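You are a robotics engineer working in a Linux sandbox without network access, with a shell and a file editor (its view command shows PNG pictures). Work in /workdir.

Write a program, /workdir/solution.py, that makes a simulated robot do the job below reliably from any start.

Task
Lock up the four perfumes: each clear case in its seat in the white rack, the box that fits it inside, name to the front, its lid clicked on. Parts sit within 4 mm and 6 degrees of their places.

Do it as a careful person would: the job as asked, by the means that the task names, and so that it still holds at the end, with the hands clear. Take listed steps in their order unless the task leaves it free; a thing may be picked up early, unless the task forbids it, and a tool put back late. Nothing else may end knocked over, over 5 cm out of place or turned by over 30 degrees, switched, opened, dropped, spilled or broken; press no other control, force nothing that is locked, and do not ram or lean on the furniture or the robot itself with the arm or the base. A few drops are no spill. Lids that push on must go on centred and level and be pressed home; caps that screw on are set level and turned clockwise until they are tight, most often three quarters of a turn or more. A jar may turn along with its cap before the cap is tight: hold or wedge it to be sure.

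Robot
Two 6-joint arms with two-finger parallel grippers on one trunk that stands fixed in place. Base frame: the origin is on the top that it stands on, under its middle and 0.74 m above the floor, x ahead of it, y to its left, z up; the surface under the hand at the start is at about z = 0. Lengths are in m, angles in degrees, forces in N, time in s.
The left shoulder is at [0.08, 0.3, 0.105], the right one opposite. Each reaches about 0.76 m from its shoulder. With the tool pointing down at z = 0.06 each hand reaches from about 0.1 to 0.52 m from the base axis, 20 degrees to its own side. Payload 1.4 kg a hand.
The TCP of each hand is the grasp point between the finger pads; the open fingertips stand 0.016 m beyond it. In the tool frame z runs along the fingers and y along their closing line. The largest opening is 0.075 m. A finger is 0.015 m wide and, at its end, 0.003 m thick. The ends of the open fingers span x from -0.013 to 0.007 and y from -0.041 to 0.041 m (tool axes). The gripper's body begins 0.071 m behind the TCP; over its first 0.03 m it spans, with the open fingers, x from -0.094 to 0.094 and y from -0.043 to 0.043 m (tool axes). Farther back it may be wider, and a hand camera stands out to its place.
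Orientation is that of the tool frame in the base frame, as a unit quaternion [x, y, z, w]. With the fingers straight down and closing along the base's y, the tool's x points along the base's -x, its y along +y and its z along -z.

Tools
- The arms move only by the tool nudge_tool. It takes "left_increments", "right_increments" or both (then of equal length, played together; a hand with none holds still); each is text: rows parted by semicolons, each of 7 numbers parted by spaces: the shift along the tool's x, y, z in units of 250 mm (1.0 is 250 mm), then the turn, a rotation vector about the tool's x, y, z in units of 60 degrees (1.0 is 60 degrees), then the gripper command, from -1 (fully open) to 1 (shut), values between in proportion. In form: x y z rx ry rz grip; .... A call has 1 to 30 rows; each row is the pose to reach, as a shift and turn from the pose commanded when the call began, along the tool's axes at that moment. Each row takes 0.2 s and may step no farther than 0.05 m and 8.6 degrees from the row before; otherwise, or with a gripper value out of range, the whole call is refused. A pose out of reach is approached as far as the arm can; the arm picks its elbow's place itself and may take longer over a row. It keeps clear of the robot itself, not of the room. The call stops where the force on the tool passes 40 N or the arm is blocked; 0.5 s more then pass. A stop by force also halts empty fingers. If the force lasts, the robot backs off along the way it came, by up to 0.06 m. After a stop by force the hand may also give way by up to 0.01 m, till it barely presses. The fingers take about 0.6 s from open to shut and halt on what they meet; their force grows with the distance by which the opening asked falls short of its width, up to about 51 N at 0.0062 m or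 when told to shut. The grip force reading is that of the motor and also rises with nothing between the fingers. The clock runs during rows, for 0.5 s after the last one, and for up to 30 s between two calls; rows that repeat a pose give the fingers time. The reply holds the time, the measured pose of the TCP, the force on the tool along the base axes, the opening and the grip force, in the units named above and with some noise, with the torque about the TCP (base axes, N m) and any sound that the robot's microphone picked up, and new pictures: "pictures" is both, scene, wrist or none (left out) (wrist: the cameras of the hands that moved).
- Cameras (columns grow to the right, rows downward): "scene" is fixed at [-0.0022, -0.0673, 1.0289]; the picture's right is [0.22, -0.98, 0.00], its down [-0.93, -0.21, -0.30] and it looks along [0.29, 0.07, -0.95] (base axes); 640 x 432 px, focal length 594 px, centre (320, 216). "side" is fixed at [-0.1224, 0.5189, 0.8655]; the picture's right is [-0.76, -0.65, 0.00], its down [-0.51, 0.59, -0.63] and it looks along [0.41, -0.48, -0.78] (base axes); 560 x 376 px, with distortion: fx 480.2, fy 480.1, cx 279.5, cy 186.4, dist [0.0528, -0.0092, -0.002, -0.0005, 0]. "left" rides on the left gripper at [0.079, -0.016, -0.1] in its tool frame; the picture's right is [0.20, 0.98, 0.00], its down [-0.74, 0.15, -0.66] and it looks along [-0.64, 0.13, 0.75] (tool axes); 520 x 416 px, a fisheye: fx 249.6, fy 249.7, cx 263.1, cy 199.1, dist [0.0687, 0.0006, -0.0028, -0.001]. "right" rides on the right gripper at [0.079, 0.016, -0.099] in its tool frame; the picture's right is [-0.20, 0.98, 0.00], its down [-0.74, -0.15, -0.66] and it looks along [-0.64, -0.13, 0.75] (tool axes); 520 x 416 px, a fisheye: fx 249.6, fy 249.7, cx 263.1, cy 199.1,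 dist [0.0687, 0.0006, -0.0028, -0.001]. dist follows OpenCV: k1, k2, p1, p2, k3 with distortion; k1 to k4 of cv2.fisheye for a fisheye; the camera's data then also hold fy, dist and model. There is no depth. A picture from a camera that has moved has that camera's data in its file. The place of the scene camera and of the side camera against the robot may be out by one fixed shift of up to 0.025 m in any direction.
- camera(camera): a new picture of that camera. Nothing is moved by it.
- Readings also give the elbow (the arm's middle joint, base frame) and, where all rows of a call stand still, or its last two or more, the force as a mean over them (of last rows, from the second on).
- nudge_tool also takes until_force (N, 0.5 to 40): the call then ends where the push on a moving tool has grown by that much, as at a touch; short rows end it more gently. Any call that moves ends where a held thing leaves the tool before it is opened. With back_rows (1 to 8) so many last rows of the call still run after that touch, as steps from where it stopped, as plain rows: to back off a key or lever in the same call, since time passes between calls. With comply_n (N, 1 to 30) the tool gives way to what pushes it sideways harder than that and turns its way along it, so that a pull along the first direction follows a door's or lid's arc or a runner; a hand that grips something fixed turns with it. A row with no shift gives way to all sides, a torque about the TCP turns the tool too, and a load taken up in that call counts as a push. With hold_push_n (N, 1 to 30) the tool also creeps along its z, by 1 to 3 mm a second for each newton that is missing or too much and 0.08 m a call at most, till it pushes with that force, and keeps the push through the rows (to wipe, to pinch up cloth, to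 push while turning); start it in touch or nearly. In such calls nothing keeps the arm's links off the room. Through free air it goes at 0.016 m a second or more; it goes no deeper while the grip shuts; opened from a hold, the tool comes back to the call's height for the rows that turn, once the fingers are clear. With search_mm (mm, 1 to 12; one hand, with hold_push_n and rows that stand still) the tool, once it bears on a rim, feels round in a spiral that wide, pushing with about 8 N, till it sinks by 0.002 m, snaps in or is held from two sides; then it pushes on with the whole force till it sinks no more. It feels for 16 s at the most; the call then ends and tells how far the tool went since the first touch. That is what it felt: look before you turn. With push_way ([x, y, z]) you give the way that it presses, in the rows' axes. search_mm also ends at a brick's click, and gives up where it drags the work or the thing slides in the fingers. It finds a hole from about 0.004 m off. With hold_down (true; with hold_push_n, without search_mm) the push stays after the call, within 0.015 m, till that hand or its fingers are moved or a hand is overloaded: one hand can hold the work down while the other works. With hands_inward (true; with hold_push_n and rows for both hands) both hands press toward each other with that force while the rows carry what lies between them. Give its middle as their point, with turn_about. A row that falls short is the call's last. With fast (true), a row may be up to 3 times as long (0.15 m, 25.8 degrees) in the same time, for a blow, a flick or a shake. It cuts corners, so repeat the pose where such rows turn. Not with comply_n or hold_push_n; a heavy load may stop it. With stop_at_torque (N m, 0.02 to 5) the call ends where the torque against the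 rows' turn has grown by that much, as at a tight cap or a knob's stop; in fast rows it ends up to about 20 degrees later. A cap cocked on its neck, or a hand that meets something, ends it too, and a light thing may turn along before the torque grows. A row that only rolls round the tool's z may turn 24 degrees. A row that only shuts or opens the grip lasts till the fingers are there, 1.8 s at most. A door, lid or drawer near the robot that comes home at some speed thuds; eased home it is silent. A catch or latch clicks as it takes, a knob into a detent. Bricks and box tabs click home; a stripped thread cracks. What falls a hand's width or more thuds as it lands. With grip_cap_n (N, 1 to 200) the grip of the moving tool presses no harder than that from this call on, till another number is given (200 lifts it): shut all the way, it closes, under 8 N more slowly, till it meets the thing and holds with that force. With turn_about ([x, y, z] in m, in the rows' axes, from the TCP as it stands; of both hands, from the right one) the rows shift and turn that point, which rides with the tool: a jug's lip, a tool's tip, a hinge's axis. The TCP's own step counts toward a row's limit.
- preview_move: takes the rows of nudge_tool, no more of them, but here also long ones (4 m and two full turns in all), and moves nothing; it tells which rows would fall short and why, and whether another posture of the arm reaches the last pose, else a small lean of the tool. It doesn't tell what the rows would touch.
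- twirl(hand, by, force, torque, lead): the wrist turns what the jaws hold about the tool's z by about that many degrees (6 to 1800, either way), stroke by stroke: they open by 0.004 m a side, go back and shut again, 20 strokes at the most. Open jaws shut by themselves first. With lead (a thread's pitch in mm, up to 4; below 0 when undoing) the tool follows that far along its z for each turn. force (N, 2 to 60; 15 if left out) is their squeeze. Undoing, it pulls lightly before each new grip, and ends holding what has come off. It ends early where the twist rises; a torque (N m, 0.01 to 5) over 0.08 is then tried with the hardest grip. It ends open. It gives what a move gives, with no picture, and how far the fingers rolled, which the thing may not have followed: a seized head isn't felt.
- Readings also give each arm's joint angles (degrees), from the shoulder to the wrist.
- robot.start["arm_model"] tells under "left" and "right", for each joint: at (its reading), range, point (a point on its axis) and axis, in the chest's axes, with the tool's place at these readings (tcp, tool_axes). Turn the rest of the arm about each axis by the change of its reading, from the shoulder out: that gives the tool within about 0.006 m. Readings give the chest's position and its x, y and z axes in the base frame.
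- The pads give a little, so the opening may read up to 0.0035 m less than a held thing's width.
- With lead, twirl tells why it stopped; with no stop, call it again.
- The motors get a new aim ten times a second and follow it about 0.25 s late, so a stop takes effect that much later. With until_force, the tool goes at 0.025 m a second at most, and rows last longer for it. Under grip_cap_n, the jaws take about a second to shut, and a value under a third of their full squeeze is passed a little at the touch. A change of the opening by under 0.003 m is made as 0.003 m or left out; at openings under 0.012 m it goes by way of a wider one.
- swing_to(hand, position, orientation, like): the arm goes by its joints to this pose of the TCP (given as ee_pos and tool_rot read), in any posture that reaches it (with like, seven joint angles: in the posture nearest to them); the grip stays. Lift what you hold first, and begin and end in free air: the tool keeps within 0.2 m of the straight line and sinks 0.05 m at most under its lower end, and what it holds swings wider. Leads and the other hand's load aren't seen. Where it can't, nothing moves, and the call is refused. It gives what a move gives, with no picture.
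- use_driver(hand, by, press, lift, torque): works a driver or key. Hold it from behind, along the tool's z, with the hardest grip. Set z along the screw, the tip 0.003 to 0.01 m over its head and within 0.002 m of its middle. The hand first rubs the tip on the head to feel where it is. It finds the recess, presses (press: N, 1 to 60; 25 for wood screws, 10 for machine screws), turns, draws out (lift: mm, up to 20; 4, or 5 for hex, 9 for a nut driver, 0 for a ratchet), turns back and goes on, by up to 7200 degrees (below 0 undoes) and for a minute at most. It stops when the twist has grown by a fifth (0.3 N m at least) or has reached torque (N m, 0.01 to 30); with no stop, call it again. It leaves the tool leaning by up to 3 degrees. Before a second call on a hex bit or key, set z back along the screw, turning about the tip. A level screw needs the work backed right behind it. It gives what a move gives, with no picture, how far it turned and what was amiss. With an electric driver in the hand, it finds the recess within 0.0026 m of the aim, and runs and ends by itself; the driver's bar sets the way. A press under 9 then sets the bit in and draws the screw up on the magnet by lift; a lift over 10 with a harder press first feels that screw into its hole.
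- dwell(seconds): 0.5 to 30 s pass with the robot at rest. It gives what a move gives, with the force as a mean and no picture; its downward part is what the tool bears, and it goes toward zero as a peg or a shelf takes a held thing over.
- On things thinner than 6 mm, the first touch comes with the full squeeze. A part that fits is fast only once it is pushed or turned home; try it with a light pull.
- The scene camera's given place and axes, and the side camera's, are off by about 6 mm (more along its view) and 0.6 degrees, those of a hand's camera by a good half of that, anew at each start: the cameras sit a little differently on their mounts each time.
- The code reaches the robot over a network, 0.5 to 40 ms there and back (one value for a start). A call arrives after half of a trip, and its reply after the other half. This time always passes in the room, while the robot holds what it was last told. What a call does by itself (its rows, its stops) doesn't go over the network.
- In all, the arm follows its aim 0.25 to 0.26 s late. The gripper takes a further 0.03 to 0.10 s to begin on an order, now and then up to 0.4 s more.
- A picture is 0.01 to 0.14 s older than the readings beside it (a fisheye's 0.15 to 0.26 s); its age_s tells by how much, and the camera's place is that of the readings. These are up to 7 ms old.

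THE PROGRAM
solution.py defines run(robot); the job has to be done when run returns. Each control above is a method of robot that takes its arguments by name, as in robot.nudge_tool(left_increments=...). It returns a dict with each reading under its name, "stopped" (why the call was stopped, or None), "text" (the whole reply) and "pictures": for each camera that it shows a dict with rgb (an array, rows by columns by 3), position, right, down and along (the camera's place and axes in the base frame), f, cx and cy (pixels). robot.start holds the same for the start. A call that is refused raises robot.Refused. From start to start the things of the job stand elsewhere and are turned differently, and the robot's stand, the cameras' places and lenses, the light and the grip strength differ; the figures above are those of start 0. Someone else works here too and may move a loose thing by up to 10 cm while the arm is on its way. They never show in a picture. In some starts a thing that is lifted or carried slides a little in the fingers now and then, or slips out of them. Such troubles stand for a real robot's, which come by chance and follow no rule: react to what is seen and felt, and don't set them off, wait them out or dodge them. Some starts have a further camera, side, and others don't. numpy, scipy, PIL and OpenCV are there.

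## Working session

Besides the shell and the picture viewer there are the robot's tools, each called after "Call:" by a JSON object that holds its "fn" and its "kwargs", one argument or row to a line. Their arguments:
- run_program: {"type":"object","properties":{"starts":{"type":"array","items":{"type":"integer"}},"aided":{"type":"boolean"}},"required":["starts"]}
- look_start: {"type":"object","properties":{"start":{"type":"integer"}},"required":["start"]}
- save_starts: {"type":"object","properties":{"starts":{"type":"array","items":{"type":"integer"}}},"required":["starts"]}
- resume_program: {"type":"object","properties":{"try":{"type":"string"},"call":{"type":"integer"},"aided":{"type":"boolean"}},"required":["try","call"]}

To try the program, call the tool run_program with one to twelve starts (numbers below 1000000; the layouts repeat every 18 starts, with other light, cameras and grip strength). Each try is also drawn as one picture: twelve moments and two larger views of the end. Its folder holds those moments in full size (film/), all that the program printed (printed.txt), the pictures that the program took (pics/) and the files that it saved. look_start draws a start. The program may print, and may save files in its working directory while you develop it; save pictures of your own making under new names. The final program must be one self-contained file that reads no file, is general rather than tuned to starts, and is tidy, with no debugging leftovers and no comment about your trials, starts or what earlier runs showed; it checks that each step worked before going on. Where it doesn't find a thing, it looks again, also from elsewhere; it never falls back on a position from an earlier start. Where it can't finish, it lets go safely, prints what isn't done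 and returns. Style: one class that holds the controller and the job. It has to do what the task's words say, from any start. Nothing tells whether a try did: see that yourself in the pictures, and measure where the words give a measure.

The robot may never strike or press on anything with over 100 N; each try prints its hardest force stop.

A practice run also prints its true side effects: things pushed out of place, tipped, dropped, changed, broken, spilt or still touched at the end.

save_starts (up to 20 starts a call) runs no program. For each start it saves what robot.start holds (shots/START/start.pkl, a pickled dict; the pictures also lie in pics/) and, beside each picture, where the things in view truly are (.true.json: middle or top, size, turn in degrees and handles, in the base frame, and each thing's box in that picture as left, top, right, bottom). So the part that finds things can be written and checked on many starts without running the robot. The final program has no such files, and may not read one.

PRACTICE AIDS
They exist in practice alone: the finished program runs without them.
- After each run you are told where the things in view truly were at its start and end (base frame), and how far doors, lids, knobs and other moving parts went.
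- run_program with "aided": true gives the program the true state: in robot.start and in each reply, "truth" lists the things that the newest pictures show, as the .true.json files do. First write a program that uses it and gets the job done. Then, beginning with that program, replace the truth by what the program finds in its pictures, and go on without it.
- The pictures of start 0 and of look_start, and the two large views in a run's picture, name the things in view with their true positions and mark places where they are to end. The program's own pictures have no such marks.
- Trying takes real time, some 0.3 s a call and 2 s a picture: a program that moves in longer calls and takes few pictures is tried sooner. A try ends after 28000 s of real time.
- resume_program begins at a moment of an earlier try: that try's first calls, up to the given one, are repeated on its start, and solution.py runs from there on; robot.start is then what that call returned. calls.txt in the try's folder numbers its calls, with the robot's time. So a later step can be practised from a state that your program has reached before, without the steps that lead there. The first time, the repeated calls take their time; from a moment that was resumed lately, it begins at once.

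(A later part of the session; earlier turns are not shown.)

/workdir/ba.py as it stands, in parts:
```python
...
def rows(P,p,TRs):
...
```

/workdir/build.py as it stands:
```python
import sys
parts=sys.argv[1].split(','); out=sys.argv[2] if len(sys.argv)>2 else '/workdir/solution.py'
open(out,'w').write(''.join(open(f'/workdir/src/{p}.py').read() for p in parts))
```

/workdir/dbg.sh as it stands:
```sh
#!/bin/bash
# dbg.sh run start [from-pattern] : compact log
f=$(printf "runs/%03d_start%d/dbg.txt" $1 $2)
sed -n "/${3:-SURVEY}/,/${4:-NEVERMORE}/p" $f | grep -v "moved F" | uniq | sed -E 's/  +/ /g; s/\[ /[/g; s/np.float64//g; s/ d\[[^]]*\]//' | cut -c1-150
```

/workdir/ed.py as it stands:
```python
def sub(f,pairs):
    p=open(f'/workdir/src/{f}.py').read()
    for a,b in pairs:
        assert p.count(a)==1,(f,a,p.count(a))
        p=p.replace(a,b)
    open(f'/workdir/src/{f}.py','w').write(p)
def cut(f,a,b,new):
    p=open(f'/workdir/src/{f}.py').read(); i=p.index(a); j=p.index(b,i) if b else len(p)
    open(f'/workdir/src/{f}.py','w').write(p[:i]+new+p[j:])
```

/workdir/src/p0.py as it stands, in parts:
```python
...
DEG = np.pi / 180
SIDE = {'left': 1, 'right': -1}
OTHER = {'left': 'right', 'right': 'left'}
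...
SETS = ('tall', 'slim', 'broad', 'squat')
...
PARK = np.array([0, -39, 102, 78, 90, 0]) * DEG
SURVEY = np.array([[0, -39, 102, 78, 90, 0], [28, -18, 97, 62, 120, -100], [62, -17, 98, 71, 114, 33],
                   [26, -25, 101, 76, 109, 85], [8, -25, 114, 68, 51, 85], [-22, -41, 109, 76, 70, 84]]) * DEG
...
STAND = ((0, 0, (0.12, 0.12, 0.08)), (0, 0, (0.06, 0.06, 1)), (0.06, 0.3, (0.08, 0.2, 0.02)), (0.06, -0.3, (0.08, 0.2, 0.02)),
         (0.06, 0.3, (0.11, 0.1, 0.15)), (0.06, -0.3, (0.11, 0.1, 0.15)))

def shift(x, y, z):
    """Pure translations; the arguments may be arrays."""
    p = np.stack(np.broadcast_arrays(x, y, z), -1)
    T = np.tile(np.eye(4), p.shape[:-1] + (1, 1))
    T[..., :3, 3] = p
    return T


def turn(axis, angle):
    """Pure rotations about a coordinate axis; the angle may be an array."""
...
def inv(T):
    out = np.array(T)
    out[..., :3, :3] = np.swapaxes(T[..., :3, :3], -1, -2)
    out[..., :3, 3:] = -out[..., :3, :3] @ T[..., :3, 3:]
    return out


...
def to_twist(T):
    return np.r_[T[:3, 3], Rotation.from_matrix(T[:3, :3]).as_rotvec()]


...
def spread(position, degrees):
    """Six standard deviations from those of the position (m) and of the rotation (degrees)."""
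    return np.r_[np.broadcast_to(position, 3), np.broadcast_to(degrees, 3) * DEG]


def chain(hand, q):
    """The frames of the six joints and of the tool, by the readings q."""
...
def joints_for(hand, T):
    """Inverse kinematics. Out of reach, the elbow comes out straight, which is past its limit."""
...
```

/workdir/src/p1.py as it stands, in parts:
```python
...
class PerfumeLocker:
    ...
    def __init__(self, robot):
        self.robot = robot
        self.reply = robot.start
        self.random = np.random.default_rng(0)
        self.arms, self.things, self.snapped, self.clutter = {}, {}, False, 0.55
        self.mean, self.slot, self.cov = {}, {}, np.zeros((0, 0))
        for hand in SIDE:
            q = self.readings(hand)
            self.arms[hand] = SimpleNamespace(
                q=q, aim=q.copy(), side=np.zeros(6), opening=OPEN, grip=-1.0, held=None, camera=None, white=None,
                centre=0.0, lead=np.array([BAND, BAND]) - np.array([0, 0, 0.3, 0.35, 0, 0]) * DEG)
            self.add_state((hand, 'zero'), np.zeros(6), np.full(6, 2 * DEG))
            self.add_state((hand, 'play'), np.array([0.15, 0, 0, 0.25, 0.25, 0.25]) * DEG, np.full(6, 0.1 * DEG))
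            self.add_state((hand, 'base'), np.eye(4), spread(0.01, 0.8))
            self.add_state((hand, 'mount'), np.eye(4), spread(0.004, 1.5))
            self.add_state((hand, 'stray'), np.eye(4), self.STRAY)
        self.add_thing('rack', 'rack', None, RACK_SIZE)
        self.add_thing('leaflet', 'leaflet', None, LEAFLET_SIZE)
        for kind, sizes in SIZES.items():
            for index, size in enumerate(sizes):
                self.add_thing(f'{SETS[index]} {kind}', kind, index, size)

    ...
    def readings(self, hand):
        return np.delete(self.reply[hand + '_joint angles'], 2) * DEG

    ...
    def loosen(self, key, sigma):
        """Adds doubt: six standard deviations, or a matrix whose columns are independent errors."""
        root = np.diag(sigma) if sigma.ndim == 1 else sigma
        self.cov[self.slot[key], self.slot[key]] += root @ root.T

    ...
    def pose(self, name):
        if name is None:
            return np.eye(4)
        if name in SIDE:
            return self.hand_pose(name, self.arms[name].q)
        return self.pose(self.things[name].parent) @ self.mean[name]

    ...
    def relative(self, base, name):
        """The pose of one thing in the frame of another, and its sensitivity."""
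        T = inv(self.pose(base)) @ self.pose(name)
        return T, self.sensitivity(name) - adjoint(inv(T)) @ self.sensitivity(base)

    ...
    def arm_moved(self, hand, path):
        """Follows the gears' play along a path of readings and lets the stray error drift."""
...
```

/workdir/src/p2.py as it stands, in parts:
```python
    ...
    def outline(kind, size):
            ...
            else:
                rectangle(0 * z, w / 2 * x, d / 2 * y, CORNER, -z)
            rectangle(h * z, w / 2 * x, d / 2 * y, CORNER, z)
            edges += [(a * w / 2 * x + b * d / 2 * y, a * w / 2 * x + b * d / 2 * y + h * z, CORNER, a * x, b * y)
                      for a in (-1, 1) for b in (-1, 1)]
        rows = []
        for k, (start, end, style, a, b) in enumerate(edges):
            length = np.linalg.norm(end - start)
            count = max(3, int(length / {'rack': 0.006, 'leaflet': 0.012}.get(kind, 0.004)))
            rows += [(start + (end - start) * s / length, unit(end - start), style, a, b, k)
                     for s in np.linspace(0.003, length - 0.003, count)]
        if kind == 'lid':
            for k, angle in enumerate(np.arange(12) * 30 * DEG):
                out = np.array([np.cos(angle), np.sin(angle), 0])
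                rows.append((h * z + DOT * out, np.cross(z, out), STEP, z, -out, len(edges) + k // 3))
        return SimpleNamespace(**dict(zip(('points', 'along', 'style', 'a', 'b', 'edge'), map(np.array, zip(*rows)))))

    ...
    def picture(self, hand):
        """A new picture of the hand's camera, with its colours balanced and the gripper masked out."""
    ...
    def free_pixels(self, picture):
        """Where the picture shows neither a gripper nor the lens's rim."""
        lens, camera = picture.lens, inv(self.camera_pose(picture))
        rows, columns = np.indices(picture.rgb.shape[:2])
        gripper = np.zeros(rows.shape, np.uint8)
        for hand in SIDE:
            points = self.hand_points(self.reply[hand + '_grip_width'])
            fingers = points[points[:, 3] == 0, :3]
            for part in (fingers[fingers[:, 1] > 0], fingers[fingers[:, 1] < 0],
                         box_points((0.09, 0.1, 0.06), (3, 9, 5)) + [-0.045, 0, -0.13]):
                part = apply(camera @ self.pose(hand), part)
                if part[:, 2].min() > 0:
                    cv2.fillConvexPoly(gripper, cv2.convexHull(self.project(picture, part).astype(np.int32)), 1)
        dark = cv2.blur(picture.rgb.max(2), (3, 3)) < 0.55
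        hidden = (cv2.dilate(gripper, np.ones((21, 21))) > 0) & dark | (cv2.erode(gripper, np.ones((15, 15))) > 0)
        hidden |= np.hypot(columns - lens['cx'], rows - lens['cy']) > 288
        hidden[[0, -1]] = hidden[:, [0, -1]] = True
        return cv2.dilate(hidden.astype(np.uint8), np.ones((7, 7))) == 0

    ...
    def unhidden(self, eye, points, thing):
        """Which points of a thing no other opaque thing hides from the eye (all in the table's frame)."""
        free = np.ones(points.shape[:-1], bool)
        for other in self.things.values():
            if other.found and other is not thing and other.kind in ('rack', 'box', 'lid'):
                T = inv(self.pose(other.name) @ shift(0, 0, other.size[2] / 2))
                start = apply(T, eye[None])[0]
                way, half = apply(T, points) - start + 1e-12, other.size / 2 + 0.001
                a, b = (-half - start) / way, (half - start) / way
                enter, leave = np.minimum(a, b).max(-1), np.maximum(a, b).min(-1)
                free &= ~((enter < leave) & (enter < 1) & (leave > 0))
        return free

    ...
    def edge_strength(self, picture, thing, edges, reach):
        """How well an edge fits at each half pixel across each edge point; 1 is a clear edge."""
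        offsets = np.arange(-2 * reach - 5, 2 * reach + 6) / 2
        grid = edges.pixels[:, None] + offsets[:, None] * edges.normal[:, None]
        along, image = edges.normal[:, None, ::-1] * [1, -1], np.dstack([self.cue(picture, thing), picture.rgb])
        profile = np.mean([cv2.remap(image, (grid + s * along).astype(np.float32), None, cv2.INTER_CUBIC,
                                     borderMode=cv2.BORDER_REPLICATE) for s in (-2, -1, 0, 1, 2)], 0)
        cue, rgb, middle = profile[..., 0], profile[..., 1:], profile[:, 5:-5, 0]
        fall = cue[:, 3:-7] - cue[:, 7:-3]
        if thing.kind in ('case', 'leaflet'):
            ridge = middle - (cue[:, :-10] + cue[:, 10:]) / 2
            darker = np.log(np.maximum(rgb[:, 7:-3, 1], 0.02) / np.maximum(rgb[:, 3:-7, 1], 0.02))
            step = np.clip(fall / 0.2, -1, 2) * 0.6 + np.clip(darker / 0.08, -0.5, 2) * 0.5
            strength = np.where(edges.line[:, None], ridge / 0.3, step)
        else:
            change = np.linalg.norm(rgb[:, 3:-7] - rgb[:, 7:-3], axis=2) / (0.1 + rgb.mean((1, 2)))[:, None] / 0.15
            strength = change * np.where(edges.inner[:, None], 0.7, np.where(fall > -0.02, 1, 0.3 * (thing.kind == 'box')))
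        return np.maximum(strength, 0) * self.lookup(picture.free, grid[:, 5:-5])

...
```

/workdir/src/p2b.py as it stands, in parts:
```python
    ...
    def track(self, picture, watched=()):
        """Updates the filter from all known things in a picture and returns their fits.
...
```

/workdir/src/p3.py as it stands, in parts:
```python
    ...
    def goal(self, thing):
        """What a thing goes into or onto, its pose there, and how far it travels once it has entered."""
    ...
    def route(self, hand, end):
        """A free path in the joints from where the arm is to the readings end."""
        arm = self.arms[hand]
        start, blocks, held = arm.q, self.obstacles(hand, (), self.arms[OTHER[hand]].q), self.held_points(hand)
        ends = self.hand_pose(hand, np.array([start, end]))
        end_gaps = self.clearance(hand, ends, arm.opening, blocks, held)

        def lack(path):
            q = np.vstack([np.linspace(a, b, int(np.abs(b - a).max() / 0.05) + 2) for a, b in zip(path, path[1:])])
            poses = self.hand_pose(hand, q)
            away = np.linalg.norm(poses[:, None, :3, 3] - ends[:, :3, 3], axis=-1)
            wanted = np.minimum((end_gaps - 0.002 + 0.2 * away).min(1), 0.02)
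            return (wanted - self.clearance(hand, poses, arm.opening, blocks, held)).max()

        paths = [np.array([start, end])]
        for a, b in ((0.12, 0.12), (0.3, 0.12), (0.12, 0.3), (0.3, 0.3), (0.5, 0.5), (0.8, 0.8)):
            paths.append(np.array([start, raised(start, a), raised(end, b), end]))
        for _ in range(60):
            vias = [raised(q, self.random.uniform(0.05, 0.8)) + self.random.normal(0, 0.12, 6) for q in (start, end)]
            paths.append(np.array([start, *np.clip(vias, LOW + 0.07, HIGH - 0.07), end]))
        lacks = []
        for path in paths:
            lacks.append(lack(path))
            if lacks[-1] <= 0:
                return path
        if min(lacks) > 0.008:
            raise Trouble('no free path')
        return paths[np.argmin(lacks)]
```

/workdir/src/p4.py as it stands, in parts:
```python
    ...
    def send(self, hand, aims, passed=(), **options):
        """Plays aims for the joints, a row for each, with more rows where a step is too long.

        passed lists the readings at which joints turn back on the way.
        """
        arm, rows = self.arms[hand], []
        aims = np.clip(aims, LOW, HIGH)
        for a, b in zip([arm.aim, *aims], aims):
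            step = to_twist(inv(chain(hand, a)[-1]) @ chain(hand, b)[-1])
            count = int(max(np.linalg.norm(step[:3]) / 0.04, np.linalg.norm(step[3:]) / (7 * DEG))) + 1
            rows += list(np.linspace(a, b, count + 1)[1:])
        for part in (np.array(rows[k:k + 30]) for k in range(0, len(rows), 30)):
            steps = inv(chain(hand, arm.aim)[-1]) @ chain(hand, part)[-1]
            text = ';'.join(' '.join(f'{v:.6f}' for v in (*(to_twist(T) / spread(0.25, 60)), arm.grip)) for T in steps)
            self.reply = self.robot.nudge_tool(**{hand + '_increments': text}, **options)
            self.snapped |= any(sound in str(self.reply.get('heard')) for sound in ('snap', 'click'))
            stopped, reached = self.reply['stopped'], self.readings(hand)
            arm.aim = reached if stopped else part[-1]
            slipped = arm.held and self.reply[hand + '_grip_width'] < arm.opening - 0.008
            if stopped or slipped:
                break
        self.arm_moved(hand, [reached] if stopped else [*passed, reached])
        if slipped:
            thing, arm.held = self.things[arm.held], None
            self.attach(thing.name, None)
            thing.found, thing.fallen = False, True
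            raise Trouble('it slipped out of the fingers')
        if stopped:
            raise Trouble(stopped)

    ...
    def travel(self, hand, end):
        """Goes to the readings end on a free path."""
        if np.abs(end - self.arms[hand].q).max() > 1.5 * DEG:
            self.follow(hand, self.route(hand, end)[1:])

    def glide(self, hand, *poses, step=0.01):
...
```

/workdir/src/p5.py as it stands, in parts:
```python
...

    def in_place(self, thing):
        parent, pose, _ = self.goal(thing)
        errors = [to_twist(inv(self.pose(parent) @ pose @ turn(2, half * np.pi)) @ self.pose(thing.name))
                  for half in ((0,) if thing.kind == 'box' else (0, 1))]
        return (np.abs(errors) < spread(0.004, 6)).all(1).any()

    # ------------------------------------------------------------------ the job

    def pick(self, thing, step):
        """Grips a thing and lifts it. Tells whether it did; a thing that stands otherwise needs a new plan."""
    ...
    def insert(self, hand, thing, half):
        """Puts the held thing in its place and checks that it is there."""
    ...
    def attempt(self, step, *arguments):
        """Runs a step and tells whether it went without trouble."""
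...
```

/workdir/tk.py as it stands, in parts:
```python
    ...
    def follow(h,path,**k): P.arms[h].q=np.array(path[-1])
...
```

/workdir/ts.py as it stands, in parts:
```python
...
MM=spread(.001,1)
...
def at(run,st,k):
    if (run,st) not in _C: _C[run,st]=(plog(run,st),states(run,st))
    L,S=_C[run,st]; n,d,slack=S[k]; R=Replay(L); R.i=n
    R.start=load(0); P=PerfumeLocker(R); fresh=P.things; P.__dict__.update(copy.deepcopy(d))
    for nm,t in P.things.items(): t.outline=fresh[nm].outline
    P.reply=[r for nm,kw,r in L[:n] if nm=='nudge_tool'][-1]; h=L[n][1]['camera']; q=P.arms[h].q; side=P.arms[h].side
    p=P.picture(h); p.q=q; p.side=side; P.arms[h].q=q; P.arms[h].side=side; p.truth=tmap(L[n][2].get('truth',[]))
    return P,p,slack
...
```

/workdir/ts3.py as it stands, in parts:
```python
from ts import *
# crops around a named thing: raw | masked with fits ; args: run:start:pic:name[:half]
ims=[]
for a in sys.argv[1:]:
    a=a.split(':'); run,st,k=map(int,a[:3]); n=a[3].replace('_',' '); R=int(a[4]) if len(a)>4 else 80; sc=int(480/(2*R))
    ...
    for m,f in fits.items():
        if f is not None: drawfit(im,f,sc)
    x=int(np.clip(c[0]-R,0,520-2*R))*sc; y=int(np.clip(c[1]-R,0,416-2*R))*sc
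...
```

```bash
cd /workdir && cat > src/ex6.py <<'E'

np.set_printoptions(precision=2,suppress=True,linewidth=200)
def run(robot):
    P=PerfumeLocker(robot); h='left'; arm=P.arms[h]
    P.follow(h,[joints_for(h, shift(-0.01, 0, 0.06) @ P.pose(h) @ turn(1, -10 * DEG)), PARK])
    def two(tag):
        a=arm.aim.copy(); qs=[]
        for s in (1,-1):
            P.send(h,[a+s*3*DEG]*3+list(np.linspace(a+s*3*DEG,a,8))+[a]*2); qs.append(arm.q)
        print(tag,(np.mean(qs,0)-a)/DEG,'t',P.reply['t'])
    def swing(q):
        T=chain(h,q)[-1]; t0=P.reply['t']
        P.reply=robot.swing_to(hand=h,position=[float(v) for v in T[:3,3]],orientation=[float(v) for v in Rotation.from_matrix(T[:3,:3]).as_quat()],like=[float(v) for v in np.insert(q/DEG,2,0)])
        arm.aim=q.copy(); P.arm_moved(h,[P.readings(h)]); print(' swing dt %.1f'%(P.reply['t']-t0),(arm.q-q)/DEG,P.reply['stopped'],[k for k in P.reply if not k.startswith(('left_','right_','chest'))])
    q0=SURVEY[1]; P.follow(h,[q0]); two('start'); two('start')
    swing(q0); two('swung')
    arm.aim=q0+np.array([1,1,-1,1,1,1])*DEG; two('offset')
    swing(q0); two('swung')
    swing(q0+.05); two('swung')
E
python3 build.py p0,p1,p2,p2b,p3,p4,p5,ex6
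```

```text
(no output)
```

Call:
{"fn": "run_program", "kwargs": {
  "starts": [0],
  "aided": true
}}

```text
start 0: the program ran to its end; ended at 53 s after 18 calls; force stops 0; side effects: none; picture: runs/015_start0/film.png
truly, at the start (base frame, m): perfume rack middle [0.378, 0.047, 0.011], turned -101.0 degrees; tall security case middle [0.288, 0.419, 0.054], turned 110.0 degrees; perfume box middle [0.446, -0.171, 0.059], turned -89.0 degrees; slim security case middle [0.433, 0.321, 0.046], turned -64.0 degrees; perfume box middle [0.235, -0.284, 0.051], turned -92.0 degrees; broad security case middle [0.387, 0.428, 0.038], turned 127.0 degrees; perfume box middle [0.299, -0.204, 0.043], turned -117.0 degrees; squat security case middle [0.301, 0.297, 0.03], turned -81.0 degrees; perfume box middle [0.485, -0.266, 0.035], turned -111.0 degrees; tall case lid middle [0.257, -0.033, 0.015], turned -81.0 degrees; slim case lid middle [0.206, 0.164, 0.015], turned -86.0 degrees; broad case lid middle [0.125, -0.11, 0.015], turned -76.0 degrees; squat case lid middle [0.103, 0.087, 0.015], turned -78.0 degrees; buff tester bottle middle [0.38, 0.54, 0.037], turned -99.0 degrees; perfume rack leaflet middle [0.579, 0.06, 0.133], turned -90.0 degrees; bottle pump middle [0.28, 0.553, 0.052], turned -90.0 degrees
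truly, at the end (base frame, m): perfume rack middle [0.378, 0.047, 0.011], turned -101.0 degrees; tall security case middle [0.288, 0.419, 0.054], turned 110.0 degrees; perfume box middle [0.446, -0.171, 0.059], turned -89.0 degrees; slim security case middle [0.433, 0.321, 0.046], turned -64.0 degrees; perfume box middle [0.235, -0.284, 0.051], turned -92.0 degrees; broad security case middle [0.387, 0.428, 0.038], turned 127.0 degrees; perfume box middle [0.299, -0.204, 0.043], turned -117.0 degrees; squat security case middle [0.301, 0.297, 0.03], turned -81.0 degrees; perfume box middle [0.485, -0.266, 0.035], turned -111.0 degrees; tall case lid middle [0.257, -0.033, 0.015], turned -81.0 degrees; slim case lid middle [0.206, 0.164, 0.015], turned -86.0 degrees; broad case lid middle [0.125, -0.11, 0.015], turned -76.0 degrees; squat case lid middle [0.103, 0.087, 0.015], turned -78.0 degrees; perfume rack leaflet middle [0.579, 0.06, 0.133], turned -90.0 degrees; bottle pump middle [0.28, 0.553, 0.052], turned -90.0 degrees; buff tester bottle middle [0.38, 0.54, 0.037], turned -99.0 degrees
start [ 0.05  0.15  0.15  0.15 -0.05  0.2 ] t 17.8
start [ 0.    0.2   0.35 -0.15 -0.1   0.1 ] t 24.5
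 swing dt 0.7 [-0.3 -0.6 -0.8 -1.2 -0.9 -0.5] None ['stopped', 'text', 't', 'truth', 'pictures']
swung [0.3  0.25 0.2  0.2  0.2  0.3 ] t 31.8
offset [-1.1  -0.85  1.25 -1.   -1.15 -1.1 ] t 38.5
 swing dt 0.7 [-0.6 -0.7 -0.7 -1.2 -1.1 -0.8] None ['stopped', 'text', 't', 'truth', 'pictures']
swung [-0.1  -0.1   0.3  -0.05 -0.15 -0.1 ] t 45.8
 swing dt 0.7 [-0.36 -0.46 -0.66 -1.46 -1.46 -1.06] None ['stopped', 'text', 't', 'truth', 'pictures']
swung [ 0.09  0.19  0.24 -0.01  0.09  0.14] t 53.2
```

```bash
cd /workdir && export OMP_NUM_THREADS=1 OPENBLAS_NUM_THREADS=1 && python3 - <<'E'
from ed import *
sub('p0',[("(0.06, 0.3, (0.11, 0.1, 0.15)), (0.06, -0.3, (0.11, 0.1, 0.15)))","(0.06, 0.3, (0.13, 0.12, 0.16)), (0.06, -0.3, (0.13, 0.12, 0.16)))")])
sub('p1',[("centre=0.0, lead","adrift=False, centre=0.0, lead")])
sub('p2',[("{'rack': 0.006, 'leaflet': 0.012}.get(kind, 0.004)","{'rack': 0.006, 'leaflet': 0.012, 'case': 0.004}.get(kind, 0.003)"),
("""        gripper = np.zeros(rows.shape, np.uint8)
""","""        grippers = {hand: np.zeros(rows.shape, np.uint8) for hand in SIDE}
"""),
("cv2.fillConvexPoly(gripper, ","cv2.fillConvexPoly(grippers[hand], "),
("""        dark = cv2.blur(picture.rgb.max(2), (3, 3)) < 0.55
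        hidden = (cv2.dilate(gripper, np.ones((21, 21))) > 0) & dark | (cv2.erode(gripper, np.ones((15, 15))) > 0)
        hidden |= np.hypot(columns - lens['cx'], rows - lens['cy']) > 288
""","""        own, dark = grippers[picture.hand], cv2.blur(picture.rgb.max(2), (3, 3)) < 0.55
        hidden = (cv2.dilate(own, np.ones((21, 21))) > 0) & dark | (cv2.erode(own, np.ones((15, 15))) > 0)
        hidden |= (cv2.erode(grippers[OTHER[picture.hand]], np.ones((3, 3))) > 0) & dark
        hidden |= np.hypot(columns - lens['cx'], rows - lens['cy']) > 288
"""),
('''        """Which points of a thing no other opaque thing hides from the eye (all in the table's frame)."""
        free = np.ones(points.shape[:-1], bool)
''','''        """Which points of a thing no other thing hides from the eye (all in the table's frame). Cases blur a box."""
        free, blurred = np.ones(points.shape[:-1], bool), thing is not None and thing.kind == 'box'
'''),
("other.kind in ('rack', 'box', 'lid'):","other.kind in ('rack', 'box', 'lid', 'case' * blurred):"),
("""            darker = np.log(np.maximum(rgb[:, 7:-3, 1], 0.02) / np.maximum(rgb[:, 3:-7, 1], 0.02))
            step = np.clip(fall / 0.2, -1, 2) * 0.6 + np.clip(darker / 0.08, -0.5, 2) * 0.5
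""","""            light = np.log(np.maximum(rgb[..., 1], 0.02))
            if thing.kind == 'case':
                flanks = np.maximum(light[:, :-10], light[:, 10:])
                ridge = np.maximum(ridge, 2 * (light[:, 5:-5] - flanks) * (flanks < -0.7))
            step = np.clip(fall / 0.2, -1, 2) * 0.6 + np.clip((light[:, 7:-3] - light[:, 3:-7]) / 0.08, -0.5, 2) * 0.5
""")])
sub('p4',[("""            arm.aim = reached if stopped else part[-1]
""","""            short = stopped or 'out of reach' in self.reply['text']
            arm.aim, arm.adrift = (reached, True) if short else (part[-1], arm.adrift)
"""),
("""        if np.abs(end - self.arms[hand].q).max() > 1.5 * DEG:
            self.follow(hand, self.route(hand, end)[1:])
""",'''        arm = self.arms[hand]
        if np.abs(end - arm.q).max() > 1.5 * DEG:
            self.follow(hand, self.route(hand, end)[1:])
        if arm.adrift:
            self.attempt(self.anchor, hand)

    def anchor(self, hand):
        """Sets the aim outright, as it is only known roughly after a move that ended short."""
        arm = self.arms[hand]
        tool = chain(hand, arm.aim)[-1]
        self.reply = self.robot.swing_to(hand=hand, position=tool[:3, 3].tolist(), like=np.insert(arm.aim / DEG, 2, 0).tolist(),
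                                         orientation=Rotation.from_matrix(tool[:3, :3]).as_quat().tolist())
        self.arm_moved(hand, [self.readings(hand)])
        arm.adrift = False
''')])
cut('p5',"    def in_place","    # ------------------------------------------------------------------ the job",'''    def in_place(self, thing):
        """Whether a thing has gone all the way in; the walls round it then hold it to its place."""
        parent, pose, _ = self.goal(thing)
        top = shift(0, 0, thing.size[2])
        errors = [to_twist(inv(self.pose(parent) @ pose @ turn(2, half * np.pi) @ top) @ self.pose(thing.name) @ top)
                  for half in ((0,) if thing.kind == 'box' else (0, 1))]
        return (np.abs(errors) < spread([0.01, 0.01, 0.005], [7, 7, 15])).all(1).any()

''')
p=open('ts.py').read()
p=p.replace("    for nm,t in P.things.items(): t.outline=fresh[nm].outline\n","    for nm,t in P.things.items(): t.outline=fresh[nm].outline\n    for a in P.arms.values(): a.adrift=False\n")
open('ts.py','w').write(p)
E
cat > t37.py <<'E'
from ts import *
for st,ks in ((2,(66,71,75,77,82,84,88,89,90,91,93,94,95,96,97,98,101,102)),(9,(38,65,73,74,75,76,80))):
  for k in ks:
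    P,p,slack=at(14,st,k); n=slack[0]; t=P.things[n]; c=SETS[t.index]+' case'
    P.loosen(c,P.slack(P.things[c])/2); T0=P.relative(c,n)[0]; fits=P.track(p,slack)
    print(st,k,p.hand[0],' '.join('%s %.2f/%d'%(m,fits[m].quality,fits[m].count) for m in (n,c) if fits.get(m) is not None),to_twist(inv(T0)@P.relative(c,n)[0])/MM)
E
python3 t37.py
```

```text
2 66 r broad box 0.98/50 broad case 0.76/67 [ 1.4 -0.8 -0.   0.   0.   0.3]
2 71 r squat box 0.91/67 squat case 0.77/78 [ 0.9 -1.1 -0.   0.   0.  -0.7]
2 75 r tall lid 0.80/51 tall case 0.63/75 [-0.2 -0.  -0.3 -0.   0.   0. ]
2 77 r tall lid 0.73/49 tall case 0.72/76 [-0.1  0.3 -0.   0.1 -0.1  0.2]
2 82 l slim lid 0.98/41 slim case 0.72/72 [-0.2 -0.  -0.1  0.1 -0.  -0.3]
2 84 l slim lid 0.71/41 slim case 0.76/72 [-0.1 -0.3 -0.7 -0.1  0.  -0.4]
2 88 r broad lid 0.87/60 broad case 0.62/37 [ 0.4 -0.3 -0.3 -0.3 -0.3  0.1]
2 89 l broad lid 0.88/76 broad case 0.67/73 [-0.8  0.7  0.4  0.2  0.1  0.9]
2 90 r broad lid 0.90/61 broad case 0.47/36 [ 0.8 -0.2 -0.1 -0.2 -0.3 -0.1]
2 91 l broad lid 0.97/76 broad case 0.70/73 [-0.9  0.8  0.7  0.2 -0.1  0.6]
2 93 r broad lid 0.84/61 broad case 0.67/54 [ 0.8  0.  -1.1  0.  -0.6  0.1]
2 94 l broad lid 0.96/51 broad case 0.71/72 [-0.5  0.4  0.4  0.  -0.1  0.4]
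2 95 r broad lid 0.95/60 broad case 0.56/36 [ 1.3 -0.5 -2.1 -0.1 -4.  -0.1]
2 96 l broad lid 0.90/51 broad case 0.68/73 [-1.   0.7  1.1  0.2 -0.1  0.6]
2 97 r broad lid 0.85/60 broad case 0.50/32 [ 0.2  0.2 -0.8 -0.3 -0.1 -0.2]
2 98 l broad lid 1.00/76 broad case 0.70/73 [-0.6  0.4  0.2 -0.  -0.1  0.6]
2 101 r squat lid 0.83/63 squat case 0.78/36 [ 0.  -1.  -0.5 -0.3  1.5 -0.3]
2 102 l squat lid 0.98/82 squat case 0.79/68 [ 0.2 -0.2 -1.  -0.2  0.1  0.3]
9 38 l tall box 0.60/25 tall case 0.82/84 [ 0. -0. -0.  0.  0. -0.]
9 65 r slim lid 0.89/54 slim case 0.81/69 [-0.1 -0.1 -0.4 -0.5  0.1  0.7]
9 73 l broad lid 0.90/58 [-1.4  1.6  0.2  0.1 -0.  -0.1]
9 74 r broad lid 0.95/42 broad case 0.53/64 [ 0.1  0.1  0.  -0.1  0.1  0.1]
9 75 l broad lid 0.98/59 [-0.2 -0.1  0.4 -0.   0.  -0.1]
9 76 r broad lid 0.90/42 broad case 0.53/60 [-0.1  0.   0.1 -0.2  0.2  0.1]
9 80 r squat lid 0.99/69 squat case 0.80/70 [-0.7 -0.1 -0.4 -0.   0.   0.3]
```

```bash
cd /workdir && ls && wc -l src/*
```

```text
ak.py
ba.py
build.py
dbg.sh
ed.py
ex1.py
ex2.py
faces.pkl
fit4.pkl
fit4b0.pkl
fit4b1.pkl
kin.py
pics
plan.txt
racks.pkl
rec.py
resume.txt
rp.py
runs
shots
solution.py
src
src_v1
start0
t1.py
t10.py
t11.py
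t12.py
t13.py
t14.py
t15.py
t16.py
t17.py
t18.py
t19.py
t2.py
t20.py
t21.py
t22.py
t23.py
t24.py
t25.py
t26.py
t27.py
t28.py
t29.py
t3.py
t30.py
t31.py
t32.py
t33.py
t34.py
t35.py
t36.py
t37.py
t38.py
t4.py
t5.py
t6.py
t7.py
t8.py
t9.py
tc.py
td.py
tk.py
tools_a.py
tp.py
ts.py
ts2.py
ts3.py
tv.py
v
vis0.py
    17 src/dev.py
    84 src/dev2.py
    21 src/ex3.py
    46 src/ex4.py
    34 src/ex5.py
    19 src/ex6.py
   176 src/p0.py
   162 src/p1.py
   256 src/p2.py
   263 src/p2b.py
   291 src/p3.py
   135 src/p4.py
   308 src/p5.py
   182 src/p5x.py
    18 src/rec.py
  2012 total
```

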